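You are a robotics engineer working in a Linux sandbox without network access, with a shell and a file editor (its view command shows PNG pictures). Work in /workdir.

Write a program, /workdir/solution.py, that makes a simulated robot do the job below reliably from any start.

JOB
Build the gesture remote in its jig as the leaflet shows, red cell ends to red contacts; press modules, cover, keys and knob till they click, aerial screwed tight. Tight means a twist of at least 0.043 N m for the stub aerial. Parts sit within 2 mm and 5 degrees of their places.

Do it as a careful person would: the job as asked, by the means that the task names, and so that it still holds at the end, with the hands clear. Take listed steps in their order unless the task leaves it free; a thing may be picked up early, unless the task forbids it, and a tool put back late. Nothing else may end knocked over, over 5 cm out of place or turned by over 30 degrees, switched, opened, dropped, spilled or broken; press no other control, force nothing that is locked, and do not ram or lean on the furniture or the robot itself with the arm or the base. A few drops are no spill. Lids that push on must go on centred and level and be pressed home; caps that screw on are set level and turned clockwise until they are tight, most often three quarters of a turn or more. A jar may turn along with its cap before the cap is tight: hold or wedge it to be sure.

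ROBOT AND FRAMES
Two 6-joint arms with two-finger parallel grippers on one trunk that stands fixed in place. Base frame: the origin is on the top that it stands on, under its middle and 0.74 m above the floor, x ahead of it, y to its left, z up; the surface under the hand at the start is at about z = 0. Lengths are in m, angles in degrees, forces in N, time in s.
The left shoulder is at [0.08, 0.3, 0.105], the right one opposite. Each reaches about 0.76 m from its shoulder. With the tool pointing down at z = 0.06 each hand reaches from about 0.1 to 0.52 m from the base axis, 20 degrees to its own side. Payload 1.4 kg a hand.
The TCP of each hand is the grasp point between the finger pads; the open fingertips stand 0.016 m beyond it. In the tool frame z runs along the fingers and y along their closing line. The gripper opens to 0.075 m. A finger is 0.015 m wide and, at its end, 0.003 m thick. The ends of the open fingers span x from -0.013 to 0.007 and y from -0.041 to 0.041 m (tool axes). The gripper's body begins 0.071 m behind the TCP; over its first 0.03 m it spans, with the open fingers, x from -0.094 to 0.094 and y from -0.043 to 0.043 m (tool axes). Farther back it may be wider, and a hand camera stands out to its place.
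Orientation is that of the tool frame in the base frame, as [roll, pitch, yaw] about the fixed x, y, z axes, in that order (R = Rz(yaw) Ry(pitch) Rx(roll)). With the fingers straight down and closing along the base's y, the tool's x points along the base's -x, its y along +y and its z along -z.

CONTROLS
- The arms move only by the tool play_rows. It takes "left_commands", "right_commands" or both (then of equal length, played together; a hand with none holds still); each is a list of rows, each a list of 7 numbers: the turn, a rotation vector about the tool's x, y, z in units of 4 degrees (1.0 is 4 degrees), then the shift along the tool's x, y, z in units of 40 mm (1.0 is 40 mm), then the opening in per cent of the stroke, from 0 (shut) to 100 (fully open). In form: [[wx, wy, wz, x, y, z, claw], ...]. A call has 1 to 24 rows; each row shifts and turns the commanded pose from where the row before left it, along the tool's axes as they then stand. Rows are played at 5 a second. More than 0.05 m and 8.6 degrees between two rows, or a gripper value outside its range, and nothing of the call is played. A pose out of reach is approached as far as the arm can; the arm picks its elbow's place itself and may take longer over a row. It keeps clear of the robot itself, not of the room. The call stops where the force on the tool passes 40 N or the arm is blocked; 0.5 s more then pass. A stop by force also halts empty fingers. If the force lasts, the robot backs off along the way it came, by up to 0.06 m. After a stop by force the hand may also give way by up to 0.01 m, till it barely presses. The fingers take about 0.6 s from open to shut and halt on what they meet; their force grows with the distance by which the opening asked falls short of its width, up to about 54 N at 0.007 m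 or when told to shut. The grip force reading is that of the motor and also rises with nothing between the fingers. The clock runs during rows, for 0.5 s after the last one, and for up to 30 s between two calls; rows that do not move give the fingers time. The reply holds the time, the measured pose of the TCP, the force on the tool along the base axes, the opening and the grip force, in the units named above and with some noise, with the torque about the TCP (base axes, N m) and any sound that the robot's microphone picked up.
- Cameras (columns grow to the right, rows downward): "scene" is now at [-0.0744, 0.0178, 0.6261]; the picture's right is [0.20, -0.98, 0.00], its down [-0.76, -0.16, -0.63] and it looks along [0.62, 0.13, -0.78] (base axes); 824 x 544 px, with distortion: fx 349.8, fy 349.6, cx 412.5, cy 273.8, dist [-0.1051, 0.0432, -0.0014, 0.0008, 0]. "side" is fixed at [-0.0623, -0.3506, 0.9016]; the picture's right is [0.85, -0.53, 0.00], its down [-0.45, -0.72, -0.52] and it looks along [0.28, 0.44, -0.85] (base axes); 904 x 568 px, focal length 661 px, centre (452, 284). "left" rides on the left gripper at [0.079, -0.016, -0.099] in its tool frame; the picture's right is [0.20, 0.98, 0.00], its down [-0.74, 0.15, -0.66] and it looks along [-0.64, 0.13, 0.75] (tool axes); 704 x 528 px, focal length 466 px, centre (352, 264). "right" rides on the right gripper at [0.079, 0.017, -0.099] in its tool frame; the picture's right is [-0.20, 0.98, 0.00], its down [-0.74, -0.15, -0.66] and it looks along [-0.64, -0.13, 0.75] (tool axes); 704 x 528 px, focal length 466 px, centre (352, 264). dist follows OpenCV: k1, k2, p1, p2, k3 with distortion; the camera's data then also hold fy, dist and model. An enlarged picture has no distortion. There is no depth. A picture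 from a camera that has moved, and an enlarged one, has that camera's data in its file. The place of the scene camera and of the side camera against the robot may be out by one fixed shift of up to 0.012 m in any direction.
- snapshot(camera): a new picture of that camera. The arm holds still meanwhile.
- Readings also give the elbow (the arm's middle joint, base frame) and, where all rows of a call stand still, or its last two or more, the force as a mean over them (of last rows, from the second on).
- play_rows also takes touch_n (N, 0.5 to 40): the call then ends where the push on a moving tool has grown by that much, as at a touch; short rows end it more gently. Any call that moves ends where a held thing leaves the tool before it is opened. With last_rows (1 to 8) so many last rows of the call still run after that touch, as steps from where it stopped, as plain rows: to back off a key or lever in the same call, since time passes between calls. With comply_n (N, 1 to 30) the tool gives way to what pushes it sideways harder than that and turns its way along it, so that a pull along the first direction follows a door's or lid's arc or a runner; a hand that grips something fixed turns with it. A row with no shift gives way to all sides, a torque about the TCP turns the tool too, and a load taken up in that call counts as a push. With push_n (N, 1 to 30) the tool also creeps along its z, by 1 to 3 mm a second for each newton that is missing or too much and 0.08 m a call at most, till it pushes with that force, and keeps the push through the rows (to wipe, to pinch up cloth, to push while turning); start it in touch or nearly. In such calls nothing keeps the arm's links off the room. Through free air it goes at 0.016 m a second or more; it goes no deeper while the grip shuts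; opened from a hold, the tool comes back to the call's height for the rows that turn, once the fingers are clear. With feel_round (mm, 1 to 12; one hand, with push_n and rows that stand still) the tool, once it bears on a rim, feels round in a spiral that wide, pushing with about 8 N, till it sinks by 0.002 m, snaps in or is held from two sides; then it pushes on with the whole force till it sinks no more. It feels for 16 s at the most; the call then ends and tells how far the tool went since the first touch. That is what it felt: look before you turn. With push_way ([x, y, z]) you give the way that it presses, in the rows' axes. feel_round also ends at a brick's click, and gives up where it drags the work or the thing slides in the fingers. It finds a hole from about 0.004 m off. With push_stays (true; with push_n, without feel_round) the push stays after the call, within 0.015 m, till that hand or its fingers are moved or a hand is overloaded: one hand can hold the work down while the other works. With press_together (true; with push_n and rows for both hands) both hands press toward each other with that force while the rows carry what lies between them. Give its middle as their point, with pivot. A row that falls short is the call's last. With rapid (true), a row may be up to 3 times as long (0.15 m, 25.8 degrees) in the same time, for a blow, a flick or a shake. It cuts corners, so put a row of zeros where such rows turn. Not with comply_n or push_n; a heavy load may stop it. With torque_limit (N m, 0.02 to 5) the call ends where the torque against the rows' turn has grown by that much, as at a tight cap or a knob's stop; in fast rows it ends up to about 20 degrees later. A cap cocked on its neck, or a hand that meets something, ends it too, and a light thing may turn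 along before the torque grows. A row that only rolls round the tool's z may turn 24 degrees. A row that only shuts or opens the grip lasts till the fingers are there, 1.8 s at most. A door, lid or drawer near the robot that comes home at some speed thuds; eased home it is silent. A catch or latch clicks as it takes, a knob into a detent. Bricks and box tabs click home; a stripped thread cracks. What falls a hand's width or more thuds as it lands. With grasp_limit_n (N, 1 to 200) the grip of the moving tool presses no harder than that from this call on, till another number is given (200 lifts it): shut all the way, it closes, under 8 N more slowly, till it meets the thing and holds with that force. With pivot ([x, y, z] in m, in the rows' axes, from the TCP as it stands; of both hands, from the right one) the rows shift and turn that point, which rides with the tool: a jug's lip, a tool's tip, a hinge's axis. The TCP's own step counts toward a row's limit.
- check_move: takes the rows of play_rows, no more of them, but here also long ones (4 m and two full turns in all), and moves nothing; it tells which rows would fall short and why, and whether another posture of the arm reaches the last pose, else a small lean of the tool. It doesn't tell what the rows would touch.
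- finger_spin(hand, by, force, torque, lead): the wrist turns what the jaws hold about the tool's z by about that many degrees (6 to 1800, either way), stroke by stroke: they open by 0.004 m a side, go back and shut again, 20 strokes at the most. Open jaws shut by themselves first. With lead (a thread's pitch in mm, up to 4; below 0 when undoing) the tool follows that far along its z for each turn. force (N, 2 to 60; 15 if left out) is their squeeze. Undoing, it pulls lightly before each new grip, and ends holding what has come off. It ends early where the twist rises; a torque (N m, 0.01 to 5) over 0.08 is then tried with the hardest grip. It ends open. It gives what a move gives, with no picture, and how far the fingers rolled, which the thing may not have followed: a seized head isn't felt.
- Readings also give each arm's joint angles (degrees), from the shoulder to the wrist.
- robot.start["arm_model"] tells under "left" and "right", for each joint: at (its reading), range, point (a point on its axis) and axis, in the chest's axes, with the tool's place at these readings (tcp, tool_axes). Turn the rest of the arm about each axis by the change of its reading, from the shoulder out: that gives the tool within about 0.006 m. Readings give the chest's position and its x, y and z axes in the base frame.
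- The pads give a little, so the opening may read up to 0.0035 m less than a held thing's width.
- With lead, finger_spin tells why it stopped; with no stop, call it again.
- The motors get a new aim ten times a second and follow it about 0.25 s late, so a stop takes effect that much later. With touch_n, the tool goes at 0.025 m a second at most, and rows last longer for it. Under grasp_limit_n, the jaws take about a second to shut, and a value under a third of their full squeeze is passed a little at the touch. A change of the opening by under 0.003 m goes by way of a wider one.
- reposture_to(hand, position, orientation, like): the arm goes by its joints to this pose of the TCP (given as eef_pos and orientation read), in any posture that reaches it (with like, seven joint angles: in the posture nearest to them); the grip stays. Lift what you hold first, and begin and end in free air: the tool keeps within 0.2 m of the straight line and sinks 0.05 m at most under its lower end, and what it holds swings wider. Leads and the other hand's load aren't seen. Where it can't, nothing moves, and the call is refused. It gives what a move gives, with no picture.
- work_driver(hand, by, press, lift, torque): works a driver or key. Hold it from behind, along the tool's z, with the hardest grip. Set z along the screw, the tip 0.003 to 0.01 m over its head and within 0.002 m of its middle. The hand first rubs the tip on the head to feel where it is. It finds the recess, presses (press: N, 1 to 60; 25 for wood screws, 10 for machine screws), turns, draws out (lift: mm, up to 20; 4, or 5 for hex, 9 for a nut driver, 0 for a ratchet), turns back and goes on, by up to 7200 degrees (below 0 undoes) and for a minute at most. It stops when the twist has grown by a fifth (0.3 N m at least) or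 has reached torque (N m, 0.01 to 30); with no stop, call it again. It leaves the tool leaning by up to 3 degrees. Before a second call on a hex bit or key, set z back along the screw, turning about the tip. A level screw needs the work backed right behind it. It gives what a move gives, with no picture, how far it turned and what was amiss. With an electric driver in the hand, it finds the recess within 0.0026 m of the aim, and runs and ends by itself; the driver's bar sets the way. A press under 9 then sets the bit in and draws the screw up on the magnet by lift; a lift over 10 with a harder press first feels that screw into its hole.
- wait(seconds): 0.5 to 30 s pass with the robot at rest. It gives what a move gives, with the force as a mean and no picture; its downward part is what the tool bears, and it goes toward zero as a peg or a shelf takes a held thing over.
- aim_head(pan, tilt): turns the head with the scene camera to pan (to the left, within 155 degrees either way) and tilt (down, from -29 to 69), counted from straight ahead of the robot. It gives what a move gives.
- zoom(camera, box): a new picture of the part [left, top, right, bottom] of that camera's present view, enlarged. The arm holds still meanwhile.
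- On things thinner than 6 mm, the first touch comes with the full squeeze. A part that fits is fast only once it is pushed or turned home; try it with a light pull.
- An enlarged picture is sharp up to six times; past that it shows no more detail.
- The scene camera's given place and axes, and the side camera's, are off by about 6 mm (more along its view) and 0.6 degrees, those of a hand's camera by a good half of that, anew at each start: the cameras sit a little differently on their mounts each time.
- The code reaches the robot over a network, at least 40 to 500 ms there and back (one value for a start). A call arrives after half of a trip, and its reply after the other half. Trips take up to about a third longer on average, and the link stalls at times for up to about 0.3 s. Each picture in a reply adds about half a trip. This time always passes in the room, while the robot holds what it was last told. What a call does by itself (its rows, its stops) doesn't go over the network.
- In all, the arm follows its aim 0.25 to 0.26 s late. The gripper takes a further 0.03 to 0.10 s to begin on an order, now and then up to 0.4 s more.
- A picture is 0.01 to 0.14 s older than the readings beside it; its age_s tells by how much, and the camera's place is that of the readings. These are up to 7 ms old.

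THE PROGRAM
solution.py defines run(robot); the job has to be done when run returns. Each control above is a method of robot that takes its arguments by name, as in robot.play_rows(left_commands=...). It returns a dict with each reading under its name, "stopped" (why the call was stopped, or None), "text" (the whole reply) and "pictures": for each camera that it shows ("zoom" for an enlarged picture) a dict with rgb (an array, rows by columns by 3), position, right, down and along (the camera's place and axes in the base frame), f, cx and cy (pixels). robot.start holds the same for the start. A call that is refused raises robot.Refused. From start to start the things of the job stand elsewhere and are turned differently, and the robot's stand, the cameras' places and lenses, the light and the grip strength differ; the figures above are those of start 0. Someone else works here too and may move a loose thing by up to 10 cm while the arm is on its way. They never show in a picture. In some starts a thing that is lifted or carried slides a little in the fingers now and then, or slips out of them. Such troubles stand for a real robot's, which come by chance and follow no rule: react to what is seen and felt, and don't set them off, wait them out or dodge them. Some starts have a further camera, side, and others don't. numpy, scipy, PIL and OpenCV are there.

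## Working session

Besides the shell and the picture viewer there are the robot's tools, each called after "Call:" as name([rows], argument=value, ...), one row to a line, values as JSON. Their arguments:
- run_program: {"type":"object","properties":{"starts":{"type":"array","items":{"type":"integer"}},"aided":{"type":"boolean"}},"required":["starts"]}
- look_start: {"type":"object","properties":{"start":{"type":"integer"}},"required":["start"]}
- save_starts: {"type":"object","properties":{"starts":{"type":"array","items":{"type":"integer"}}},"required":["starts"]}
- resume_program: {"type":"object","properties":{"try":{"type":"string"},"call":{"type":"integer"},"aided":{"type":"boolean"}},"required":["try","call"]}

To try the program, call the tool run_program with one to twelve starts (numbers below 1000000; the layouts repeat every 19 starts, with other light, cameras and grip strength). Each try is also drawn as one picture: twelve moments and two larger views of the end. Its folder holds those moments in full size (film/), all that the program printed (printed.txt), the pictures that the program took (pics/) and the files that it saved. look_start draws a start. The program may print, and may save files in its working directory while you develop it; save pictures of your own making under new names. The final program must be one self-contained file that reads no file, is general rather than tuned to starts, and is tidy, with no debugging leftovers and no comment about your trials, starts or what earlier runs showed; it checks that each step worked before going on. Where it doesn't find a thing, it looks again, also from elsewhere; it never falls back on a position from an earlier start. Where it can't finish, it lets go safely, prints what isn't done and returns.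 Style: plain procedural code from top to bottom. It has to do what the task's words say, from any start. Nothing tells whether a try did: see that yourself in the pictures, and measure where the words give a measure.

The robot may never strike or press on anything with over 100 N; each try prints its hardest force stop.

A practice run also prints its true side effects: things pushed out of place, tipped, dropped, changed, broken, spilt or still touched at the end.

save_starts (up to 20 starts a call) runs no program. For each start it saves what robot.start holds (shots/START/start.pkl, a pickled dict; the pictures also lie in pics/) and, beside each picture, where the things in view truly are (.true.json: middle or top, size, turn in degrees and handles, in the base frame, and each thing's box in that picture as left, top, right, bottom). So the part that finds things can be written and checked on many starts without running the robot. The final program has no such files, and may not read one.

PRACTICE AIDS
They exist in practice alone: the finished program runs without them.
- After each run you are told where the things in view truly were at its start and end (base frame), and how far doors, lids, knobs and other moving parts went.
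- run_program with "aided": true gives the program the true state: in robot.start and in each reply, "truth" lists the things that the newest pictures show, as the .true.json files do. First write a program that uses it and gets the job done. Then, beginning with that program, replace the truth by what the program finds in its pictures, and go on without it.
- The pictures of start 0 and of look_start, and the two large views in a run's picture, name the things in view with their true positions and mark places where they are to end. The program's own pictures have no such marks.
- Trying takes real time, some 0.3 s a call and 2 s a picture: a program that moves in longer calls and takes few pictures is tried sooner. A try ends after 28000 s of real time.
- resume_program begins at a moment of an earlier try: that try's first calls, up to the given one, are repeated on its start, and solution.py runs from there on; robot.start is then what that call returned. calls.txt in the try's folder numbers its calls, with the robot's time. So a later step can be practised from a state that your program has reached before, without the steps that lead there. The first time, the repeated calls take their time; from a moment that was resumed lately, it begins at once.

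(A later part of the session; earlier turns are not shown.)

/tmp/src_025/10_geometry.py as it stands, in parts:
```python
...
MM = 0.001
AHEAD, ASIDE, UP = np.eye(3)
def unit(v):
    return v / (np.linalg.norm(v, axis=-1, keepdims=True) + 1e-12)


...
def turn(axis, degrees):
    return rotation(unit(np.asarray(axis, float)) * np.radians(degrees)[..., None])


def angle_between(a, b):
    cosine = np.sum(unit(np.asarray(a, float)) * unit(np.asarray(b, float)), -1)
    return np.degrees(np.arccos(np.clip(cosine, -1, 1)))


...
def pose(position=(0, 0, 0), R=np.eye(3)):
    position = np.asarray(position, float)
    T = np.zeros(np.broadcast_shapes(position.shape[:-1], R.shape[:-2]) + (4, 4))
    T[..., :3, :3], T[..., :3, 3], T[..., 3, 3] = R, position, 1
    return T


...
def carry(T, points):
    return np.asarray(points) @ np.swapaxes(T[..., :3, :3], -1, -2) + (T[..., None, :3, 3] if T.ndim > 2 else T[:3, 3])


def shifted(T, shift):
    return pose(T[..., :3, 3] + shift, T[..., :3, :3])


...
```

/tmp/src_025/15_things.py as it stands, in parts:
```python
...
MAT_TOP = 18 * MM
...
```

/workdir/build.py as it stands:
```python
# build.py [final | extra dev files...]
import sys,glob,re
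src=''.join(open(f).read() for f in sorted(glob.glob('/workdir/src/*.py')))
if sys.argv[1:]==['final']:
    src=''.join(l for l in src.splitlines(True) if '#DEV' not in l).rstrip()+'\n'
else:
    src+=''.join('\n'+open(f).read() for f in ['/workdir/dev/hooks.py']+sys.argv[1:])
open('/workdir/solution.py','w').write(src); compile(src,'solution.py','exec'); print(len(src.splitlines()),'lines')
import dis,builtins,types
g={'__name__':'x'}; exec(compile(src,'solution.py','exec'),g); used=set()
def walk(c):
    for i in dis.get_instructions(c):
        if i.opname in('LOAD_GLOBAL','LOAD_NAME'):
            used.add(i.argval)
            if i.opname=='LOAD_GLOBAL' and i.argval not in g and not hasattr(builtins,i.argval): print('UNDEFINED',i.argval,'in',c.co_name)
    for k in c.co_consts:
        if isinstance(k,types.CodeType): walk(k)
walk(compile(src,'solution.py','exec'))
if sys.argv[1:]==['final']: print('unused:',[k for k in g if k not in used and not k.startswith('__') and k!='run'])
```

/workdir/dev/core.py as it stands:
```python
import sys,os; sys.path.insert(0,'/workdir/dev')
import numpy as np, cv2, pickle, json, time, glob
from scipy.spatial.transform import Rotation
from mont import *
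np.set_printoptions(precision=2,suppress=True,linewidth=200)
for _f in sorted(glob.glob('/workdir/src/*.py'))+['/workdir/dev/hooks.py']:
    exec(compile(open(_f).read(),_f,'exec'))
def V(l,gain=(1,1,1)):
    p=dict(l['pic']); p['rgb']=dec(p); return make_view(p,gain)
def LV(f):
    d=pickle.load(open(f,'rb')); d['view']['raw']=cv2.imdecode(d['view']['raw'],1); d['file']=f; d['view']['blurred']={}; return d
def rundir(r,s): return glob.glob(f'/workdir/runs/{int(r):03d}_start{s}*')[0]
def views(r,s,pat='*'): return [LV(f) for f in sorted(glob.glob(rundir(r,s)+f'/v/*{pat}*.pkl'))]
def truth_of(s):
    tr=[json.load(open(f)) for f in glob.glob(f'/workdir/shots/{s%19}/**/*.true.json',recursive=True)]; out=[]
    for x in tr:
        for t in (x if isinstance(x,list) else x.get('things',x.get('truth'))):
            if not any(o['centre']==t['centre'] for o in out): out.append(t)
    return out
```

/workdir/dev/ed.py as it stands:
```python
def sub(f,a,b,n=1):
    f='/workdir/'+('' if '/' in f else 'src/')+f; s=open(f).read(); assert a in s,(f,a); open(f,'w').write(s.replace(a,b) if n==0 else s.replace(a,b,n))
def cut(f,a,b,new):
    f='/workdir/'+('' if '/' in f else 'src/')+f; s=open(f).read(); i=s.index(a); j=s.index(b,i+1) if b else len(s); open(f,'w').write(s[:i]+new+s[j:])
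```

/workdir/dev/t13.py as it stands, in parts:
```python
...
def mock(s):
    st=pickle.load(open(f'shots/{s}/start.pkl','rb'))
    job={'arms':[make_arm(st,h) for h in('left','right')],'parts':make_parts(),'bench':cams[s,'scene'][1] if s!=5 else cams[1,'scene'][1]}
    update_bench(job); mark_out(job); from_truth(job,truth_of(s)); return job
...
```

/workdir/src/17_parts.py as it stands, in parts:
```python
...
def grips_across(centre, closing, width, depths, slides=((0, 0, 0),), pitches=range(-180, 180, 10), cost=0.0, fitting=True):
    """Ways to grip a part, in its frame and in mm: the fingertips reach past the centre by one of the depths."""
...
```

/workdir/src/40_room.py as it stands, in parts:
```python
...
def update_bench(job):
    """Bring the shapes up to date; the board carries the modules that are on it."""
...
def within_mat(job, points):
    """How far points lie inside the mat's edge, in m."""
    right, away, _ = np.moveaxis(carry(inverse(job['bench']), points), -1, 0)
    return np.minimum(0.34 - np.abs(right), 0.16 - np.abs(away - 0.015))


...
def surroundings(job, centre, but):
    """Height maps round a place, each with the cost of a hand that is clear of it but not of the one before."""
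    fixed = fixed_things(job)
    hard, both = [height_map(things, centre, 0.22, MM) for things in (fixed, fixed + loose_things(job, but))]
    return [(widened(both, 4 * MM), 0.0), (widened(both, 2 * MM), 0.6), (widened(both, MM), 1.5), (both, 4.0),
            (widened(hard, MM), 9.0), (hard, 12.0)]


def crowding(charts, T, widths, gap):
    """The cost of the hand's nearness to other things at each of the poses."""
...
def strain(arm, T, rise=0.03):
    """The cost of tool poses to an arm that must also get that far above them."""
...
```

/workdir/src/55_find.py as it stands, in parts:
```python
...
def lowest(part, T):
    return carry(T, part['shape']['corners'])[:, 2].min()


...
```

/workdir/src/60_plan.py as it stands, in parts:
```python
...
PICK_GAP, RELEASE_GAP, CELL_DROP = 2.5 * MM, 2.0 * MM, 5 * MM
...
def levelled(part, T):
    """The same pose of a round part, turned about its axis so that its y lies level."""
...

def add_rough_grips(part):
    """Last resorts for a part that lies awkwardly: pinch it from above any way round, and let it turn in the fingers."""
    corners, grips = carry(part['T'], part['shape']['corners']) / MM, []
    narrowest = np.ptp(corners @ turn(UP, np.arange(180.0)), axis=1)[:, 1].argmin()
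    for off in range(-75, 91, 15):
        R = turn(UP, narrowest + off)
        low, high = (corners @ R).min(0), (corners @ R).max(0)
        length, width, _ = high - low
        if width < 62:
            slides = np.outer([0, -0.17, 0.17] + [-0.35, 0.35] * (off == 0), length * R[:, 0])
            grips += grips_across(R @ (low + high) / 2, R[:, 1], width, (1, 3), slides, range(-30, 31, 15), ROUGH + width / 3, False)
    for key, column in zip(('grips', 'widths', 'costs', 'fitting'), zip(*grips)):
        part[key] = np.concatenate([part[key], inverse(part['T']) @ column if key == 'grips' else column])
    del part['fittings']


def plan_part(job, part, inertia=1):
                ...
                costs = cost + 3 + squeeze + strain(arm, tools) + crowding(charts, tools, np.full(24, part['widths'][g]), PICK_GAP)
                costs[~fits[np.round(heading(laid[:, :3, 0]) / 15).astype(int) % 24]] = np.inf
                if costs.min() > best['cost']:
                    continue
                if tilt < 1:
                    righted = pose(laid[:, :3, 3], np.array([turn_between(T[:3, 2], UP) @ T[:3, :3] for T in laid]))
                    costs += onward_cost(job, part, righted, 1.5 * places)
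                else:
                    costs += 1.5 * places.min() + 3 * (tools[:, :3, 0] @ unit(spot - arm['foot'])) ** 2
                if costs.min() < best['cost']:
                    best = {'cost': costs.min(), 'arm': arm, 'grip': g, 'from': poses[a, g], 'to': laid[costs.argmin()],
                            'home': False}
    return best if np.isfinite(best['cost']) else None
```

```bash
cd /workdir; cat src/75_fit.py; cat dev/t33.py
```

```text
# ---------------------------------------------------------------- fitting parts, and checking them

AIM_OFFSETS = np.array([(0, 0, 0), (0, 0, 0), (0.9, 0, 0), (-0.9, 0, 0), (0, 0.9, 0), (0, -0.9, 0)]) * MM
CAUGHT_ABOVE = {'cell': 5.0, 'board': 3.0, 'cover': 10.0, 'module': 4.4, 'key': 3.2, 'knob': 4.4, 'aerial': 5.5}
SEATED_WITHIN = {'cell': 3.0, 'board': 2.2, 'aerial': 8.0}
COVER_PRESSES = [(7, -18), (-38, -8), (37, -18)]
CELL_LEAD = 3 * MM
SCREW_GRIP, SCREW_PITCH, TIGHT_TWIST = 25, MM, 0.085


def fine_turns(part):
    """The turns that leave a part the same; those of a round one in half degrees."""
    turns = part['turns']
    return turns if len(turns) < 12 else pose(R=rotation(np.arange(720)[:, None] * rotation_vector(turns[1, :3, :3]) / 30))


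def tool_for(arm, goal, like):
    """The tool pose that puts the held part at the goal, turned so that the tool stands most as in like."""
    tools = goal @ fine_turns(arm['held']) @ inverse(arm['in hand'])
    return tools[apart(tools, like)[1].argmin()]


def look_at_remote(job, arm):
    view = take_view(job, arm['side'])
    set_exposure(job, view)
    locate_hand(job, arm, view)
    locate_remote(job, arm, view)
    log_view(job, 'aim', view, [(job['remote shape'], job['bench'])])  #DEV
    return view


def aim_part(job, arm, like, mm):
    """The tool's pose to come down on with the held part, by the hand's own view of both the part and the remote."""
    part = arm['held']
    look_at_remote(job, arm)
    look_in_hand(job, arm, mm)
    T = tool_for(arm, shifted(release_pose(job, part), CELL_LEAD * (part['kind'] == 'cell') * goal_of(job, part)[:3, 0]), like)
    mm, degrees = apart(T, like)
    log(job, 'aimed', mm, degrees)  #DEV
    crowded = (mm > 6 or degrees > 10) and np.isinf(
        crowding(surroundings(job, T[:3, 3], part), shifted(T, 2 * MM * UP)[None], np.array([arm['held width']]), MM)[0])
    if crowded or joint_room(joints_to_reach(arm, T)) < 0:
        raise RuntimeError('the %s lies awkwardly in the fingers' % part['name'])
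    return T


def push(job, arm, force, **options):
    down = hand_pose(arm)[:3, :3].T @ -UP
    play(job, arm, [], 8, push_n=force, push_way=[float(x) for x in down], **options)


def draw_cell_in(job, arm, T):
    """Dip the cell's flat end in with room to spare, then draw it up to its contact, so that the nub clears the other."""
    redward = goal_of(job, arm['held'])[:3, 0]
    if not sink(job, arm, T, (10, 7, 4.5)):
        return False
    log(job, 'dipped', miss(arm, T), 'F', arm['borne'])  #DEV
    for along, rise in [(3.5, 3.2), (7, 1.5)]:
        glide(job, arm, shifted(T, (rise * UP - along * redward) * MM), stride=0.003)
    log(job, 'drawn', miss(arm, T))  #DEV
    return True


def lower_on(job, arm, T, entry, square):
    """Bring the held part exactly over its pins or stem, and straight down on them."""
    if not sink(job, arm, T, entry + np.array([4, 2.7, 1.6]), square):
        return False
    for rise in (0.9, 0.2):
        if np.linalg.norm(miss(arm, T)[:2]) > 0.5:
            sink(job, arm, T, [entry + rise], square)
    log(job, 'over', arm['held']['name'], miss(arm, T))  #DEV
    glide(job, arm, shifted(hand_pose(arm), -(miss(arm, T)[2] + 0.5) * MM * UP), 3, 0.003)
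    return True


def enter(job, arm, like):
    """Lower the held part into its place; where it catches on the rim, feel round for the way in, or draw back and aim anew."""
    part = arm['held']
    kind, entry = part['kind'], (part['entry'] - CELL_DROP * (part['kind'] == 'cell')) / MM
    square, clear = 0.2 if part['shape']['radius'] > 0.05 else 0.5, 38 if kind == 'cover' else entry + 12
    travel(job, arm, above(arm, like, (clear + 5) * MM))
    checkpoint(job, 'over ' + part['name'], like)  #DEV
    for offset in AIM_OFFSETS:
        T = aim_part(job, arm, like, 2.0)
        settle(job, arm, above(arm, T, (clear + 3) * MM), 1.5, 2)
        free = sink(job, arm, T, (clear, clear - 3, 24, 17, entry + 6), square)
        if free:
            T = aim_part(job, arm, like, 0.8)
            if np.linalg.norm(miss(arm, T)[:2]) > 4:
                lift(job, arm, (clear - entry) * MM)
                continue
            T = shifted(T, turn(UP, heading(T[:3, 0])) @ offset)
            free = draw_cell_in(job, arm, T) if kind == 'cell' else lower_on(job, arm, T, entry, square)
        if not free and miss(arm, T)[2] > entry + 6:
            lift(job, arm, 0.03)
            raise RuntimeError('something is in the way of the %s' % part['name'])
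        log(job, 'lowered', part['name'], miss(arm, T))  #DEV
        log_truth(job, part, arm)  #DEV
        if miss(arm, T)[2] > CAUGHT_ABOVE[kind] and kind != 'cell':
            push(job, arm, 8, feel_round=3)
            log(job, 'felt', part['name'], miss(arm, T), part['fast'], job['robot'].last['text'][:300].replace('\n', ' '))  #DEV
        if part['fast'] or miss(arm, T)[2] < CAUGHT_ABOVE[kind]:
            return
        lift(job, arm, (clear + 3 - miss(arm, T)[2]) * MM)
    raise RuntimeError('the %s did not go in' % part['name'])


def fit_at_place(job, view, part):
    """Measure a part that should sit in its place. Gives how far it is off in the picture, in mm at its worst corner."""
    shape, goal = part['shape'], goal_of(job, part)
    others, size, fits = bench_things(job) + loose_things(job, part), view['f'] / 0.15 * MM, []
    for rise, dip in [(0, 0), (0.5, 0), (1, 0)] + [(0.3, 8), (0.47, 13), (0.47, -13)] * (part['kind'] == 'cell'):
        guess = nudged(goal, np.r_[rise * part['entry'] * UP, -np.radians(dip) * goal[:3, 1]])
        T = coarse_align(view, shape, guess, others, int(3 * size)) if rise else guess
        weights = weights_from(spread([1.5, 1.5, 0.5 + rise], [3 + 5 * rise, 3 + 5 * rise, 3]), guess[:3, :3] @ shape['middle'])
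        T, share, _ = fit_edges([view], shape, T, others, guess, weights, [max(2, int(r * size)) for r in (1.8, 1.0, 0.5, 0.4)])
        fits.append((share * (0.92 if rise else 1) + 0.5 * agreement(job, view, part, T)[1], share, T))
    _, share, T = max(fits, key=lambda fit: fit[0])
    part['T'], alike = T, T @ fine_turns(part)
    moved = carry(alike[apart(alike, goal)[1].argmin()], shape['corners']) - carry(goal, shape['corners'])
    off = np.linalg.norm(np.cross(moved, unit(goal[:3, 3] - view['T'][:3, 3])), axis=1).max() / MM
    log(job, 'placed', part['name'], np.array([100 * fit[0] for fit in fits]), share, difference(T, goal) * DEV_UNITS, 'off', off)  #DEV
    return off if share > 0.25 else np.inf


def look_at_place(job, arm, part):
    shape, part['T'] = part['shape'], goal_of(job, part)
    view = look_at_remote(job, arm)
    if shape['radius'] < 0.05:
        view = take_view(job, arm['side'], carry(part['T'], shape['middle']), 0.03 + 1.6 * shape['radius'])
    off = fit_at_place(job, view, part)
    log_view(job, 'placed ' + part['name'], view, [(shape, part['T'])])  #DEV
    log_truth(job, part)  #DEV
    return off


def press(job, arm, part, spot):
    """Press on a part's top with the shut fingertips, till it clicks."""
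    top = COVER_HEIGHT * MM if part['kind'] == 'cover' else part['shape']['high'][2]
    point, R = carry(goal_of(job, part), np.r_[np.array(spot) * MM, top]), hand_pose(arm)[:3, :3]
    T = pose(point - R @ [1.5 * MM, 0, FINGERTIP], R)
    arm['claw'] = 0.0
    play(job, arm, [], 3)
    settle(job, arm, above(arm, T, 0.022), 1.5, 2)
    sink(job, arm, T, (17, 13, 9, 5), 1.0)
    glide(job, arm, shifted(hand_pose(arm), -miss(arm, T)[2] * MM * UP), 1, 0.003)
    for force in (10, 18, 26):
        if not part['fast']:
            push(job, arm, force)
            log(job, 'pressed', force, miss(arm, T), part['fast'])  #DEV
    set_opening(arm, 0.004)
    lift(job, arm, 0.02)
    set_opening(arm, 0.04)
    lift(job, arm, 0.012)


def swivel(job, arm, T, first, last):
    """Turn the hand clockwise about the stud, from and to so many degrees past the pose T. Gives the twist at the end."""
    stud = carry(job['bench'], np.r_[STUD, 0] * MM)
    angles = np.linspace(first, last, int(abs(last - first) / 7) + 2)[1:]
    poses = [nudged(T, -np.r_[SCREW_PITCH * angle / 360 * UP, np.radians(angle) * UP], stud) for angle in angles]
    play(job, arm, rows_through(arm, [command_for(arm, P) for P in poses]), 2)
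    return arm['twist']


def gap_under(job, arm, part):
    """How far the aerial's foot stands above its seat, in mm."""
    look_at_remote(job, arm)
    goal = goal_of(job, part)
    view = take_view(job, arm['side'], carry(goal, 0.012 * UP), 0.025)
    reaches = [max(2, int(reach * view['f'] / 0.15 * MM)) for reach in (2.5, 1.0, 0.5, 0.4)]
    T, share, _ = fit_edges([view], part['shape'], shifted(goal, 1.5 * MM * UP), bench_things(job), goal,
                            spread([0.5, 0.5, 3], 1), reaches)
    log(job, 'gap under', share, difference(T, goal) * DEV_UNITS)  #DEV
    log_view(job, 'foot', view, [(part['shape'], T)])  #DEV
    return difference(T, goal)[2] / MM


def screw_on(job, arm, part):
    """Turn the aerial stroke by stroke till it is down and tight, and let go of it.

    The grip is so light that it slips before the thread can strip. The twist counts beyond what the open hand reads.
    """
    part['T'], arm['held'], start, twists, idle = goal_of(job, part), None, hand_pose(arm), [0.0], []
    checkpoint(job, 'set aerial')  #DEV
    for _ in range(1600 // STROKE):
        arm['claw'] = 0.0
        play(job, arm, [], 3, grasp_limit_n=SCREW_GRIP)
        gripped, T = arm['opening'] > 0.6 * arm['held width'], hand_pose(arm)
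        twists.append(np.mean([swivel(job, arm, T, first, first + STROKE / 3) for first in np.arange(3) * STROKE / 3]))
        set_opening(arm, arm['held width'] + 0.012)
        play(job, arm, [], 2)
        swivel(job, arm, start, STROKE, -6)
        idle.append(swivel(job, arm, start, -6, 0))
        settle(job, arm, start, 0.8, 2)
        log(job, 'spin', np.degrees(joints_for(arm, arm['read'])), 'twist', twists[-1], 'idle', idle[-1], np.median(idle), gripped, miss(arm, start))  #DEV
        part['fast'] = min(twists[-2:]) - np.median(idle) > TIGHT_TWIST and gap_under(job, arm, part) < 1.5
        if part['fast'] or not gripped:
            break
    let_go(job, arm, 0.02, 0.075)


def check_part(job, arm, part):
    """Look whether a part sits in its place, pressing it home if it has yet to click; mark it as done if it does."""
    kind, off = part['kind'], look_at_place(job, arm, part)
    for spot in COVER_PRESSES if kind == 'cover' else [(0, 0)] if kind in CLICKING else []:
        if not part['fast'] and off < part['entry'] / MM + 3:
            press(job, arm, part, spot)
            off = look_at_place(job, arm, part)
    part['done'] = off < SEATED_WITHIN[kind] if kind in ('cell', 'board') else part['fast']
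    log(job, 'DONE' if part['done'] else 'NOT YET', part['name'], 'fast', part['fast'], 'off', off)  #DEV
    update_bench(job)
    return off


def fit_part(job, arm, like):
    """Set the held part in its place, make it fast, let go and check it."""
    part = arm['held']
    kind = part['kind']
    enter(job, arm, like)
    for force in (7, 11, 16) if kind in CLICKING else [] if kind == 'cell' else [4]:
        if not part['fast']:
            push(job, arm, force)
            log(job, 'pushed', force, miss(arm, tool_for(arm, goal_of(job, part), like)), part['fast'])  #DEV
    if kind == 'aerial':
        screw_on(job, arm, part)
    else:
        part['T'], gap = goal_of(job, part), widest_gap(job, part, hand_pose(arm), arm['held width'], (5, 4, 3, 2.5, 2))
        log(job, 'release gap', gap / MM)  #DEV
        let_go(job, arm, gap)
    check_part(job, arm, part)


def look_over(job, part):
    """Give a part that lies about in its place another look and another press or turn. False if it must come out again."""
    mm, degrees = apart(part['T'] @ fine_turns(part), goal_of(job, part))
    if not np.any((mm < part['entry'] / MM + 2) & (degrees < 15)):
        return False
    costs, goals = fittings(job, part)
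    a, g = np.unravel_index((costs + part['costs']).argmin(), costs.shape)
    arm, tool = job['arms'][a], goals[a, g] @ part['grips'][g]
    take_turn(job, arm)
    set_opening(arm, part['widths'][g] + 0.014)
    travel(job, arm, above(arm, tool, 0.07 if part['kind'] == 'aerial' else 0.04))
    if check_part(job, arm, part) < SEATED_WITHIN['aerial'] and part['kind'] == 'aerial':
        arm['held width'] = part['widths'][g]
        sink(job, arm, tool, (55, 40, 25, 12, 5, 2), 0.8)
        screw_on(job, arm, part)
        check_part(job, arm, part)
        return True
    return part['done']


# random poses of a part -> follow the planner to home
from t13 import *
from multiprocessing import Pool
def drop(job,p,rng):
    while True:
        x=np.array([rng.uniform(0.14,0.52),rng.uniform(-0.42,0.42),0]); ins=within_mat(job,x)
        u=carry(inverse(job['bench']),x); r=p['shape']['radius']
        if abs(ins)<r or (abs(u[0])<0.095+r and abs(u[1])<0.062+r) or not on_table(job,x) or u[1]>0.17: continue
        R=turn(UP,rng.uniform(0,360))@turn_between(p['rests'][rng.integers(len(p['rests'])) if p['kind']!='aerial' else 1],UP)
        T=pose(x,R)@pose(-p['shape']['middle']); return shifted(T,UP*(MAT_TOP*(ins>0)-lowest(p,T)))
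def one(a):
    s,name,seed=a; job=mock(s); rng=np.random.default_rng(seed)
    i=[p['name'] for p in job['parts']].index(name); p=job['parts'][i]
    for q in job['parts'][:i]: q['done']=True
    update_bench(job); p['T']=drop(job,p,rng); txt='%2d %s %s %d:'%(s,name[:6],np.round(carry(p['T'],p['shape']['middle'])[:2]/MM).astype(int),angle_between(p['T'][:3,2],UP))
    for k in range(6):
        pl=plan_part(job,p)
        if pl is None: add_rough_grips(p); pl=plan_part(job,p); txt+=' rough'
        if pl is None: return txt+' FAIL'
        g=p['grips'][pl['grip']]; a=pl['from']@g; b=pl['to']@g
        txt+=' %s%.1f(%.0f,%.0f)'%(pl['arm']['side'][0],pl['cost'],angle_between(a[:3,2],-UP)*np.sign(a[2,0]),angle_between(b[:3,2],-UP)*np.sign(b[2,0]))
        if pl['home']: return txt
        T=pl['to']; top,tilt=tipping(p,T[2,:3]); txt+='>%d'%tilt
        rests=carry(pose(R=p['turns'][:,:3,:3]) if len(p['turns'])<12 else fine_turns(p),p['rests']).reshape(-1,3); r=rests[angle_between(rests,T[2,:3]).argmin()]
        z=lowest(p,T); z=MAT_TOP if z>.01 else 0
        T=pose(T[:3,3],turn_between(T[:3,:3]@r,UP)@T[:3,:3]); p['T']=shifted(T,UP*(z-lowest(p,T)))
    return txt+' LOOP'
if __name__=='__main__':
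    n=int(sys.argv[2])
    with Pool(2) as P:
        for t in P.imap(one,[(k%19,sys.argv[1],k) for k in range(n)]): print(t)
```

```bash
cd /workdir; cat src/17_parts.py | sed -n 1,94p; time python dev/t33.py aerial 12
```

```text
CLICKING = ('module', 'cover', 'key', 'knob')


def grips_across(centre, closing, width, depths, slides=((0, 0, 0),), pitches=range(-180, 180, 10), cost=0.0, fitting=True):
    """Ways to grip a part, in its frame and in mm: the fingertips reach past the centre by one of the depths."""
    closing = unit(np.array(closing, float))
    down = -UP if abs(closing[2]) < 0.5 else AHEAD
    grips = []
    for y in (closing, -closing):
        for pitch in pitches:
            z = turn(y, pitch) @ down
            R = np.c_[np.cross(y, z), y, z]
            for depth in depths:
                for slide in slides:
                    grips.append((pose((np.add(centre, slide) + depth * z) * MM - FINGERTIP * z, R), width * MM,
                                  cost + 0.15 * (max(depths) - depth) + 0.04 * np.linalg.norm(slide), fitting))
    return grips


def turns_about(axis, count):
    return pose(R=turn(axis, np.arange(count) * 360 / count))


def tipped(about, degrees):
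    """Which way is up, in a part's frame, when it lies tipped about that axis of its own."""
    return [turn(about, d) @ UP for d in degrees]


def make_part(name, kind, solids, place, turns, grips, rests, entry, colour, leans=()):
    """A part: its place in the remote, the turns that leave it the same, its ways to lie, and its depth of entry in mm."""
    frames, widths, costs, fitting = [np.array(column) for column in zip(*grips)]
    return {'name': name, 'kind': kind, 'solids': solids, 'shape': make_shape(solids), 'place': place, 'turns': turns,
            'grips': frames, 'widths': widths, 'costs': costs, 'fitting': fitting, 'rests': np.array(rests),
            'lies': list(rests) + list(leans), 'entry': entry * MM, 'colour': colour, 'T': None, 'fast': False, 'done': False,
            'tries': 0, 'shunned': []}


def place_at(x, y, z, facing=0):
    return pose(np.array([x, y, z]) * MM, turn(UP, facing))


def make_cap(name, kind, colour, spot, across, shoulder, top, across_top, seat):
    grips = (grips_across((0, 0, top / 2), ASIDE, across, (2, 3.5, 5), [(0, 0, 0), (0, 0, 2)])
             + grips_across((0, 0, top / 2), UP, top, (2, 5), pitches=[0], cost=1, fitting=False))
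    return make_part(name, kind, cap_body(colour, across, shoulder, top, across_top), place_at(*spot, seat),
                     turns_about(UP, 24), grips, tipped(ASIDE, (0, 90, 180)), 8, colour)


def make_module(name, colour, spot, plate, leans, *body):
    grips = (grips_across((0, 0, 8), ASIDE, plate[1], (2.5, 4, 5.5), [(0, 0, 0), (-4, 0, 0), (4, 0, 0)])
             + grips_across((0, 0, 8), AHEAD, plate[0], (2.5, 4, 5.5), [(0, 0, 0), (0, -3, 0), (0, 3, 0)], cost=0.3)
             + grips_across((0, 0, 8), ASIDE, plate[1], (1.5, 4), np.outer([-1, 1], AHEAD) * plate[0] / 3, cost=1, fitting=False)
             + grips_across((0, 0, 8), AHEAD, plate[0], (1.5, 4), np.outer([-1, 1], ASIDE) * plate[1] / 3, cost=1, fitting=False)
             + grips_across((0, 0, 6.5), UP, 13, (2, 5), pitches=range(0, 360, 90), cost=2, fitting=False))
    rests = tipped(AHEAD, (0, 180) + leans[0]) + tipped(ASIDE, leans[1])
    return make_part(name, 'module', module_body(colour, plate, *body), place_at(*spot, BOARD_SEAT + 1.6),
                     turns_about(UP, 2), grips, rests, 6, colour, tipped(AHEAD, [19]))


def make_parts():
    """The parts in the leaflet's order."""
    some_pitch = range(-30, 31, 10)
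    cell_grips = (grips_across((0, 0, 0), ASIDE, 14, (1.5, 3, 4.5), [(x, 0, 0) for x in (0, -5, 5, -10, 10, -14.5, 14.5)],
                               range(-90, 91, 10))
                  + grips_across((0, 0, 0), AHEAD, 50, (2, 4.5), pitches=[0], cost=2, fitting=False))
    board_grips = (grips_across((22, -18.5, 7.5), ASIDE, 41, [2.5], [(0, 0, 0), (-30, 0, 0)], some_pitch, 0.3)
                   + grips_across((7, -4, 7.5), AHEAD, 42, [2.5], [(0, 0, 0), (0, -29, 0)], some_pitch))
    cover_grips = (grips_across((0, 28, 31.5), ASIDE, 36, [2.5], [(0, 0, 0), (-18, 0, 0), (18, 0, 0)], some_pitch)
                   + grips_across((0, 22, 31.5), AHEAD, 60, [2.5], pitches=some_pitch, cost=0.3))
    buzzer_grips = ([grip for a in range(0, 90, 15) for grip in
                     grips_across((0, 0, 10), turn(UP, a) @ AHEAD, 16, (2, 3.5, 5), [(0, 0, 0), (0, 0, -1.5)])]
                    + grips_across((0, 0, 7), UP, 14.4, (2, 5), pitches=[0], cost=1, fitting=False))
    aerial_grips = (grips_across((0, 0, 24), ASIDE, 13, [8], pitches=(0, -10, -20))
                    + grips_across((0, 0, 28), ASIDE, 13, (2.5, 4), cost=0.5, fitting=False)
                    + grips_across((0, 0, 46), ASIDE, 12, (2.5, 4), cost=1, fitting=False))
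    return ([make_part('cell', 'cell', CELL, place_at(0, y, TRAY_FLOOR + 7, 90 - 90 * red), turns_about(AHEAD, 24), cell_grips,
                       tipped(ASIDE, (0, 90, -90)), 12, 'red', tipped(ASIDE, (-48, -24, 24, 48))) for y, red in CELL_ROWS.items()]
            + [make_part('board', 'board', BOARD, place_at(0, 0, BOARD_SEAT), turns_about(UP, 1), board_grips, [UP], 7, 'board'),
               make_module('screen module', 'blue', (0, 28), (50, 28), ((39, 110), (46, 100)),
                           (36, 10), (48, 24), 13.6, 'black', (42.8, 19, 0.2)),
               make_module('tilt module', 'purple', (-45, 30), (22, 18), ((64, 90), (73, 90)),
                           (17.6, 11), (22, 18), 11.7, 'black', (7.5, 7, 1.2)),
               make_module('radio module', 'red', (43, 30), (26, 18), ((61, 102), (78, 102)),
                           (23, 10), (24, 16), 13.1, 'any', (15.8, 10.6, 0.4)),
               make_part('buzzer', 'module', BUZZER_BODY, place_at(*BUZZER, BOARD_SEAT + 1.6), turns_about(UP, 4), buzzer_grips,
                         tipped(ASIDE, (0, 80, 180)), 6, 'black'),
               make_part('cover', 'cover', COVER, place_at(0, 0, COVER_SEAT), turns_about(UP, 1), cover_grips, [UP], 4, 'black',
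                         tipped(AHEAD, (-13, 13)) + tipped(ASIDE, (-11, 11)))]
            + [make_cap(colour + ' key', 'key', colour, spot, 16, 11, 12.3, 13.7, 40) for colour, spot in KEYS.items()]
            + [make_cap('knob', 'knob', 'orange', KNOB, 24, 14.7, 16.2, 21, 40),
               make_part('aerial', 'aerial', AERIAL, place_at(*STUD, 40), turns_about(UP, 24), aerial_grips,
                         tipped(ASIDE, (0, 91)), 8, 'black')])


 0 aerial [ 156 -406] 90: r18.3(9,10)>90 r10.2(41,-50)>0 l0.7(0,0)
 1 aerial [455 -76] 90: r18.3(-9,-10)>90 r18.1(-1,-0)>90 r18.1(-1,-0)>90 r18.1(-1,-0)>90 r18.1(-1,-0)>90 r18.1(-1,-0)>90 LOOP
 2 aerial [368 192] 90: l18.1(-1,-0)>90 r17.8(-1,-0)>90 r9.9(41,-50)>0 r0.5(-10,-10)
 3 aerial [ 419 -325] 90: r18.2(-9,-10)>90 r18.1(-1,-0)>90 r18.1(-1,-0)>90 r18.1(-1,-0)>90 r18.1(-1,-0)>90 r18.1(-1,-0)>90 LOOP
 4 aerial [ 445 -273] 90: r17.6(-1,-0)>90 r17.9(-1,-0)>90 r17.9(-1,-0)>90 r17.9(-1,-0)>90 r17.9(-1,-0)>90 r17.9(-1,-0)>90 LOOP
 5 aerial [446 259] 90: l17.4(1,-0)>90 l18.1(-1,-0)>90 r17.8(-1,-0)>90 r18.1(-1,-0)>90 r18.1(-1,-0)>90 r18.1(-1,-0)>90 LOOP
 6 aerial [ 345 -132] 90: r18.1(-1,-0)>90 r18.1(-1,-0)>90 r18.1(-1,-0)>90 r18.1(-1,-0)>90 r18.1(-1,-0)>90 r18.1(-1,-0)>90 LOOP
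 7 aerial [378 334] 90: l9.9(41,-50)>0 r0.8(-10,-10)
 8 aerial [264 409] 90: l18.1(-1,-0)>90 r17.8(-1,-0)>90 r9.9(41,-50)>0 r0.5(-10,-10)
 9 aerial [ 471 -179] 90: r18.3(-9,-10)>90 r17.9(-1,-0)>90 r17.9(-1,-0)>90 r17.9(-1,-0)>90 r17.9(-1,-0)>90 r17.9(-1,-0)>90 LOOP
10 aerial [ 455 -295] 90: r17.2(1,-0)>90 r17.9(-1,-0)>90 r17.9(-1,-0)>90 r17.9(-1,-0)>90 r17.9(-1,-0)>90 r17.9(-1,-0)>90 LOOP
11 aerial [ 369 -396] 90: r17.9(-1,-0)>90 r17.9(1,-0)>90 r9.9(41,-50)>0 r0.5(-0,0)
real	0m11.264s
user	0m21.379s
sys	0m0.207s
```

```bash
cd /workdir; cat > /tmp/e1.py <<'EOF'
import sys; sys.path.insert(0,'dev')
from ed import *
sub('src/60_plan.py',"""                else:
                    costs += 1.5 * places.min() + 3 * (tools[:, :3, 0] @ unit(spot - arm['foot'])) ** 2
""","""                elif part['kind'] == 'aerial':
                    costs += 1.5 * places.min() + 3 * (1 + laid[:, :3, 2] @ unit(spot - arm['foot']))
                else:
                    costs += 1.5 * places.min() + 3 * (tools[:, :3, 0] @ unit(spot - arm['foot'])) ** 2
""")
EOF
python /tmp/e1.py; python build.py >/dev/null; python dev/t33.py aerial 12; sed -i 's/3 \* (1 + laid\[:, :3, 2\]/3 * (1 - laid[:, :3, 2]/' src/60_plan.py; python build.py > /dev/null; python dev/t33.py aerial 12
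```

```text
 0 aerial [ 156 -406] 90: r18.4(9,10)>90 r18.1(-1,-0)>90 r18.1(-1,-0)>90 r18.1(-1,-0)>90 r18.1(-1,-0)>90 r18.1(-1,-0)>90 LOOP
 1 aerial [455 -76] 90: l20.2(19,20)>90 l18.3(-1,-0)>90 l18.1(-1,-0)>90 l18.1(-1,-0)>90 l18.1(-1,-0)>90 l18.1(-1,-0)>90 LOOP
 2 aerial [368 192] 90: l18.1(-1,-0)>90 l18.1(-1,-0)>90 l18.1(-1,-0)>90 l18.1(-1,-0)>90 l18.1(-1,-0)>90 l18.1(-1,-0)>90 LOOP
 3 aerial [ 419 -325] 90: r20.1(-9,-10)>90 r17.8(-1,-0)>90 r18.1(-1,-0)>90 r18.1(-1,-0)>90 r18.1(-1,-0)>90 r18.1(-1,-0)>90 LOOP
 4 aerial [ 445 -273] 90: r17.6(-1,-0)>90 r17.7(-1,-0)>90 r17.7(-1,-0)>90 r17.7(-1,-0)>90 r17.7(-1,-0)>90 r17.7(-1,-0)>90 LOOP
 5 aerial [446 259] 90: l19.1(1,-0)>90 l10.2(41,-50)>0 r0.8(-10,-10)
 6 aerial [ 345 -132] 90: r18.1(-1,-0)>90 r18.1(-1,-0)>90 r18.1(-1,-0)>90 r18.1(-1,-0)>90 r18.1(-1,-0)>90 r18.1(-1,-0)>90 LOOP
 7 aerial [378 334] 90: l9.9(41,-50)>0 r0.8(-10,-10)
 8 aerial [264 409] 90: l18.1(-1,-0)>90 l18.1(-1,-0)>90 l18.1(-1,-0)>90 l18.1(-1,-0)>90 l18.1(-1,-0)>90 l18.1(-1,-0)>90 LOOP
 9 aerial [ 471 -179] 90: r20.3(-9,-10)>90 r17.6(-1,-0)>90 r17.6(-1,-0)>90 r17.6(-1,-0)>90 r17.6(-1,-0)>90 r17.6(-1,-0)>90 LOOP
10 aerial [ 455 -295] 90: r19.0(1,-0)>90 r17.6(-1,-0)>90 r17.7(-1,-0)>90 r17.7(-1,-0)>90 r17.7(-1,-0)>90 r17.7(-1,-0)>90 LOOP
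11 aerial [ 369 -396] 90: r17.9(-1,-0)>90 r17.9(-1,-0)>90 r17.9(-1,-0)>90 r17.9(-1,-0)>90 r17.9(-1,-0)>90 r17.9(-1,-0)>90 LOOP
 0 aerial [ 156 -406] 90: r19.6(9,10)>90 r17.6(1,-0)>90 r18.1(1,-0)>90 r18.1(1,-0)>90 r18.1(1,-0)>90 r18.1(1,-0)>90 LOOP
 1 aerial [455 -76] 90: r18.3(-9,-10)>90 r18.1(1,-0)>90 r18.1(1,-0)>90 r18.1(1,-0)>90 r18.1(1,-0)>90 r18.1(1,-0)>90 LOOP
 2 aerial [368 192] 90: l18.5(-9,-10)>90 l18.5(-9,-10)>90 l18.5(-9,-10)>90 l18.5(-9,-10)>90 l18.5(-9,-10)>90 l18.5(-9,-10)>90 LOOP
 3 aerial [ 419 -325] 90: r18.2(-9,-10)>90 r18.1(1,-0)>90 r18.1(1,-0)>90 r18.1(1,-0)>90 r18.1(1,-0)>90 r18.1(1,-0)>90 LOOP
 4 aerial [ 445 -273] 90: r19.1(-1,-0)>90 r17.6(1,-0)>90 r17.7(1,-0)>90 r17.7(1,-0)>90 r17.7(1,-0)>90 r17.7(1,-0)>90 LOOP
 5 aerial [446 259] 90: l17.7(1,-0)>90 l18.6(1,-0)>90 l18.6(1,-0)>90 l18.6(1,-0)>90 l18.6(1,-0)>90 l18.6(1,-0)>90 LOOP
 6 aerial [ 345 -132] 90: r18.5(-9,-10)>90 r18.1(1,-0)>90 r18.1(1,-0)>90 r18.1(1,-0)>90 r18.1(1,-0)>90 r18.1(1,-0)>90 LOOP
 7 aerial [378 334] 90: l9.9(41,-50)>0 r0.8(-10,-10)
 8 aerial [264 409] 90: l18.5(-9,-10)>90 l18.5(-9,-10)>90 l18.5(-9,-10)>90 l18.5(-9,-10)>90 l18.5(-9,-10)>90 l18.5(-9,-10)>90 LOOP
 9 aerial [ 471 -179] 90: r18.3(-9,-10)>90 r17.6(1,-0)>90 r17.6(1,-0)>90 r17.6(1,-0)>90 r17.6(1,-0)>90 r17.6(1,-0)>90 LOOP
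10 aerial [ 455 -295] 90: r17.2(1,-0)>90 r17.7(1,-0)>90 r17.7(1,-0)>90 r17.7(1,-0)>90 r17.7(1,-0)>90 r17.7(1,-0)>90 LOOP
11 aerial [ 369 -396] 90: r18.3(-9,-10)>90 l11.0(41,-50)>0 r0.7(0,0)
```

```bash
cd /workdir; cat > /tmp/e1.py <<'EOF'
import sys; sys.path.insert(0,'dev')
from ed import *
sub('src/60_plan.py',"""                elif part['kind'] == 'aerial':
                    costs += 1.5 * places.min() + 3 * (1 - laid[:, :3, 2] @ unit(spot - arm['foot']))
                else:
                    costs += 1.5 * places.min() + 3 * (tools[:, :3, 0] @ unit(spot - arm['foot'])) ** 2
""","""                elif part['kind'] == 'aerial':
                    costs += 1.5 * places.min() + righting_cost(job, part, laid)
                else:
                    costs += 1.5 * places.min() + 3 * (tools[:, :3, 0] @ unit(spot - arm['foot'])) ** 2
""")
sub('src/60_plan.py',"""def add_rough_grips(part):""","""def righting_cost(job, part, T):
    \"\"\"The strain of taking a round part from each of the lying poses by a slanting grip, with which it can be stood up.\"\"\"
    slanting = part['grips'][np.abs(angle_between(part['grips'][:, :3, 2], -UP) - 50) < 1]
    tools = (T[:, None] @ part['turns'][::12])[:, :, None] @ slanting
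    costs = np.min([strain(arm, tools) for arm in job['arms']], 0) + 5 * (tools[..., 2, 2] > 0)
    return np.minimum(costs.min((1, 2)), 5)


def add_rough_grips(part):""")
EOF
python /tmp/e1.py; python build.py >/dev/null; time python dev/t33.py aerial 14; sed -n '/^def strain/,/^def /p' src/20_arm.py
```

```text
 0 aerial [ 156 -406] 90: r20.4(9,10)>90 r20.1(1,-0)>90 r10.2(41,-50)>0 l0.7(0,0)
 1 aerial [455 -76] 90: r20.4(-9,-10)>90 r20.1(-1,-0)>90 r20.1(-1,-0)>90 r20.1(-1,-0)>90 r20.1(-1,-0)>90 r20.1(-1,-0)>90 LOOP
 2 aerial [368 192] 90: l20.1(-1,-0)>90 r19.6(-1,-0)>90 r20.1(-1,-0)>90 r20.1(-1,-0)>90 r20.1(-1,-0)>90 r20.1(-1,-0)>90 LOOP
 3 aerial [ 419 -325] 90: r20.2(-9,-10)>90 r20.1(-1,-0)>90 r20.1(-1,-0)>90 r20.1(-1,-0)>90 r20.1(-1,-0)>90 r20.1(-1,-0)>90 LOOP
 4 aerial [ 445 -273] 90: r19.6(-1,-0)>90 r19.9(-1,-0)>90 r19.9(-1,-0)>90 r19.9(-1,-0)>90 r19.9(-1,-0)>90 r19.9(-1,-0)>90 LOOP
 5 aerial [446 259] 90: l19.4(1,-0)>90 l10.2(41,-50)>0 r0.8(-10,-10)
 6 aerial [ 345 -132] 90: r20.1(-1,-0)>90 r20.1(-1,-0)>90 r20.1(-1,-0)>90 r20.1(-1,-0)>90 r20.1(-1,-0)>90 r20.1(-1,-0)>90 LOOP
 7 aerial [378 334] 90: l9.9(41,-50)>0 r0.8(-10,-10)
 8 aerial [264 409] 90: l20.1(-1,-0)>90 r19.6(-1,-0)>90 r20.1(-1,-0)>90 r20.1(-1,-0)>90 r20.1(-1,-0)>90 r20.1(-1,-0)>90 LOOP
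 9 aerial [ 471 -179] 90: r20.3(-9,-10)>90 r19.6(-1,-0)>90 r19.6(-1,-0)>90 r19.6(-1,-0)>90 r19.6(-1,-0)>90 r19.6(-1,-0)>90 LOOP
10 aerial [ 455 -295] 90: r19.2(1,-0)>90 r19.9(-1,-0)>90 r19.9(-1,-0)>90 r19.9(-1,-0)>90 r19.9(-1,-0)>90 r19.9(-1,-0)>90 LOOP
11 aerial [ 369 -396] 90: r19.9(-1,-0)>90 r19.9(1,-0)>90 r9.9(41,-50)>0 r0.5(-0,0)
12 aerial [235 375] 90: l19.9(-1,-0)>90 r19.4(-1,-0)>90 r19.9(-1,-0)>90 r19.9(-1,-0)>90 r19.9(-1,-0)>90 r19.9(-1,-0)>90 LOOP
13 aerial [ 448 -200] 90: r20.4(-11,-10)>90 r19.9(-1,-0)>90 r19.9(-1,-0)>90 r19.9(-1,-0)>90 r19.9(-1,-0)>90 r19.9(-1,-0)>90 LOOP
real	0m38.289s
user	1m12.643s
sys	0m0.183s
```

```bash
cd /workdir; cat src/20_arm.py | sed -n 60,119p; cat > /tmp/t1.py <<'EOF'
import sys; sys.path.insert(0,'dev')
from t13 import *
job=mock(0); p=job['parts'][-1]; arm=job['arms'][1]
for d in (0.2,0.25,0.3,0.35,0.4,0.45):
    row=[]
    for h in range(0,360,30):
        R=turn(UP,h)@turn(ASIDE,91)
        T=pose(arm['foot']+[d,0,0],R)@pose(-p['shape']['middle']); T=shifted(T,UP*(MAT_TOP-lowest(p,T)))
        T=levelled(p,T)
        out=[]
        for pit in (40,50):
            sl=p['grips'][np.abs(angle_between(p['grips'][:, :3, 2], -UP) - pit) < 1]
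            tools=(T@p['turns'][::12])[:,None]@sl
            c=strain(arm,tools)+np.where(tools[...,2,2]>0,np.inf,0)
            out.append(c.min())
        row.append('%4.1f/%4.1f'%tuple(out))
    print(d,' '.join(row))
EOF
python /tmp/t1.py
```

```text
        crook = np.arccos((out ** 2 + up ** 2 - upper ** 2 - fore ** 2) / (2 * upper * fore))
    shoulder = np.arctan2(out, up) - np.arctan2(fore * np.sin(crook), upper + fore * np.cos(crook))
    elbow = crook - arm['bend']
    return np.stack([swing, shoulder, elbow, slant - shoulder - elbow, -np.arcsin(np.clip(side_row[..., 2], -1, 1)),
                     np.arctan2(side_row[..., 0], side_row[..., 1])], -1)


def error_parts(arm, errors, q):
    """The joints' errors at these angles, and the errors of foot and tool as poses."""
    offsets = np.broadcast_to(errors[:6], q.shape).copy()
    offsets[..., 1] += errors[18] * (0.5 * np.sin(q[..., 1]) - 0.2)
    offsets[..., 3] += errors[19] * np.sin(q[..., 1:4].sum(-1))
    return offsets, nudged(np.eye(4), errors[6:12], arm['foot']), nudged(np.eye(4), errors[12:18])


def true_pose(arm, q, errors=None):
    offsets, foot, tool = error_parts(arm, arm['errors'] if errors is None else errors, q)
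    return foot @ forward(arm, q + offsets) @ tool


def joints_to_reach(arm, T):
    """The joint angles to ask for, so that the tool truly gets to T."""
    _, foot, tool = error_parts(arm, arm['errors'], np.zeros(6))
    q = joints_for(arm, inverse(foot) @ T @ inverse(tool))
    return q - error_parts(arm, arm['errors'], q - arm['errors'][:6])[0]


def joint_room(q):
    """Degrees left to the nearest end of a joint's range."""
    return np.nan_to_num(np.degrees(np.minimum(q - JOINT_RANGES[:, 0], JOINT_RANGES[:, 1] - q).min(-1)), nan=-99.0)


def hand_pose(arm):
    """Where the tool truly is: by the arm's calibration, and by what its camera last saw here."""
    return arm['fix'] @ true_pose(arm, joints_for(arm, arm['read']))


def calibrate(arm):
    """Fit the arm's errors to its sightings: the joint angles, the camera's true pose and the weights of that."""
    q, cameras, weights = [np.array(column) for column in zip(*arm['sightings'])]
    seen = cameras @ inverse(arm['mount'] @ arm['camera'])
    roots = np.swapaxes(np.linalg.cholesky(weights), 1, 2)

    def misfit(errors):
        return (roots @ difference(true_pose(arm, q, errors), seen)[..., None])[..., 0]

    for _ in range(4):
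        now = misfit(arm['errors'])
        slopes = np.stack([(misfit(arm['errors'] + step) - now) * 1e3 for step in np.diag(ERROR_SIZES) / 1e3], -1)
        trust = 1 / np.sqrt(1 + np.sum(now ** 2, 1, keepdims=True) / 30)
        slopes, now = (slopes * trust[..., None]).reshape(-1, len(ERROR_SIZES)), (now * trust).ravel()
        arm['errors'] = arm['errors'] - ERROR_SIZES * np.linalg.solve(
            slopes.T @ slopes + np.eye(len(ERROR_SIZES)), slopes.T @ now + arm['errors'] / ERROR_SIZES)


def tool_pose(position, facing, pitch=0.0, lean=0.0):
    """The tool with its camera facing that heading, and the fingers pitched that way and leant sideways."""
    return pose(position, turn(UP, facing) @ turn(ASIDE, 180 - np.asarray(pitch, float)) @ turn(AHEAD, lean))


0.2  inf/ inf  inf/ inf  4.6/ 2.2  3.3/ 2.1  3.3/ 2.1  3.3/ 2.1 14.0/ 7.0  4.9/ 2.9  3.3/ 2.1  3.3/ 2.1  4.6/ 2.2  inf/ inf
0.25  inf/ inf  inf/ inf  inf/ 3.0  3.3/ 2.1  3.3/ 2.1  3.3/ 2.1  3.3/ 2.1  3.3/ 2.1  3.3/ 2.1  3.3/ 2.1  inf/ 3.0  inf/ inf
0.3  inf/ inf  inf/ inf  inf/ inf  3.3/ 2.1  3.3/ 2.1  3.3/ 2.1  3.3/ 2.1  3.3/ 2.1  3.3/ 2.1  3.3/ 2.1  inf/ inf  inf/ inf
0.35  inf/ inf  inf/ inf  inf/ inf  3.3/ 2.1  3.3/ 2.1  3.3/ 2.1  3.3/ 2.1  3.3/ 2.1  3.3/ 2.1  3.3/ 2.1  inf/ inf  inf/ inf
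0.4  inf/ inf  inf/ inf  inf/ inf  3.7/ 2.1  3.3/ 2.1  3.3/ 2.1  3.3/ 2.1  3.3/ 2.1  3.3/ 2.1  3.7/ 2.1  inf/ inf  inf/ inf
0.45  inf/ inf  inf/ inf  inf/ inf  inf/ 3.3  3.3/ 2.1  3.3/ 2.1  3.3/ 2.1  3.3/ 2.1  3.3/ 2.1  inf/ 3.3  inf/ inf  inf/ inf
```

```bash
cd /workdir; sed -n '/^HAND/,/^$/p;/^def crowding/,/^def /p' src/40_room.py src/20_arm.py; cat > /tmp/t1.py <<'EOF'
import sys; sys.path.insert(0,'dev')
from t13 import *
job=mock(0); p=job['parts'][-1]; arm=job['arms'][1]
for q in job['parts'][:-1]: q['done']=True
update_bench(job)
for x in ([0.3,-0.3,0],[0.3,-0.2,0]):
    R=turn(UP,180)@turn(ASIDE,91)
    T=pose(np.array(x),R)@pose(-p['shape']['middle']); z=MAT_TOP*(within_mat(job,np.array(x))>0); T=shifted(T,UP*(z-lowest(p,T)))
    T=levelled(p,T); ch=surroundings(job,carry(T,p['shape']['middle']),p)
    for zc,w in ((28,13),(46,12)):
      for dep in (-1,0,1,2.5):
        out=[]
        for pit in (-50,-45,-40,40,45,50):
            g=grips_across((0,0,zc),ASIDE,w,[dep],pitches=[pit])[0][0]
            tools=(T@p['turns'][::12])@g; tools=tools[tools[:,2,2]<0]
            out.append('%d:%.1f'%(angle_between(tools[0,:3,2],-UP)*np.sign(tools[0,2,0]),crowding(ch,tools,np.array([w*MM]),PICK_GAP)[0]))
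        print(z,zc,dep,out)
EOF
python /tmp/t1.py
```

```text
HAND = hand_outline()

def crowding(charts, T, widths, gap):
    """The cost of the hand's nearness to other things at each of the poses."""
    cost = np.full(len(T), np.inf)
    for first in range(0, len(T), 1500):
        which = np.arange(first, min(first + 1500, len(T)))
        points = hand_points(T[which], widths[which], gap)
        for chart, price in charts:
            clear = (points[..., 2] > heights_at(chart, points) + 1.2 * MM).all(1)
            cost[which[clear]] = price
            which, points = which[~clear], points[~clear]
    return cost


HAND_BALLS = np.array([(-44, 0, -120, 45), (82, 20, -114, 19)] + [(x, side * y, z, radius) for side in (-1, 1) for x, y, z, radius in [
HAND_BALLS = np.array([(-44, 0, -120, 45), (82, 20, -114, 19)] + [(x, side * y, z, radius) for side in (-1, 1) for x, y, z, radius in [
    (-84, 52, -58, 18), (-44, 40, -50, 24), (-5, 42, -60, 26), (-7, 33, -2, 17)]]) * MM
    (-84, 52, -58, 18), (-44, 40, -50, 24), (-5, 42, -60, 26), (-7, 33, -2, 17)]]) * MM
BALL_RADII = np.r_[np.array([48, 45, 40, 40, 50, 60, 45, 35, 35, 42, 50]) * MM, HAND_BALLS[:, 3]]
BALL_RADII = np.r_[np.array([48, 45, 40, 40, 50, 60, 45, 35, 35, 42, 50]) * MM, HAND_BALLS[:, 3]]
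POST_BALLS = np.array([[-0.15 * z, 0, z, 0.025 if z else 0.06] for z in np.arange(0, 0.6, 0.04)])
POST_BALLS = np.array([[-0.15 * z, 0, z, 0.025 if z else 0.06] for z in np.arange(0, 0.6, 0.04)])



def arm_balls(arm, q):
0.0 28 -1 ['41:inf', '46:inf', '51:inf', '-51:0.0', '-46:0.0', '-41:0.0']
0.0 28 0 ['41:inf', '46:inf', '51:inf', '-51:inf', '-46:0.0', '-41:0.0']
0.0 28 1 ['41:inf', '46:inf', '51:inf', '-51:inf', '-46:inf', '-41:inf']
0.0 28 2.5 ['41:inf', '46:inf', '51:inf', '-51:inf', '-46:inf', '-41:inf']
0.0 46 -1 ['41:inf', '46:inf', '51:inf', '-51:0.0', '-46:0.0', '-41:0.0']
0.0 46 0 ['41:inf', '46:inf', '51:inf', '-51:inf', '-46:inf', '-41:0.0']
0.0 46 1 ['41:inf', '46:inf', '51:inf', '-51:inf', '-46:inf', '-41:inf']
0.0 46 2.5 ['41:inf', '46:inf', '51:inf', '-51:inf', '-46:inf', '-41:inf']
0.0 28 -1 ['41:inf', '46:inf', '51:inf', '-51:0.0', '-46:0.0', '-41:0.0']
0.0 28 0 ['41:inf', '46:inf', '51:inf', '-51:inf', '-46:0.0', '-41:0.0']
0.0 28 1 ['41:inf', '46:inf', '51:inf', '-51:inf', '-46:inf', '-41:inf']
0.0 28 2.5 ['41:inf', '46:inf', '51:inf', '-51:inf', '-46:inf', '-41:inf']
0.0 46 -1 ['41:inf', '46:inf', '51:inf', '-51:0.0', '-46:0.0', '-41:0.0']
0.0 46 0 ['41:inf', '46:inf', '51:inf', '-51:inf', '-46:inf', '-41:0.0']
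0.0 46 1 ['41:inf', '46:inf', '51:inf', '-51:inf', '-46:inf', '-41:inf']
0.0 46 2.5 ['41:inf', '46:inf', '51:inf', '-51:inf', '-46:inf', '-41:inf']
```

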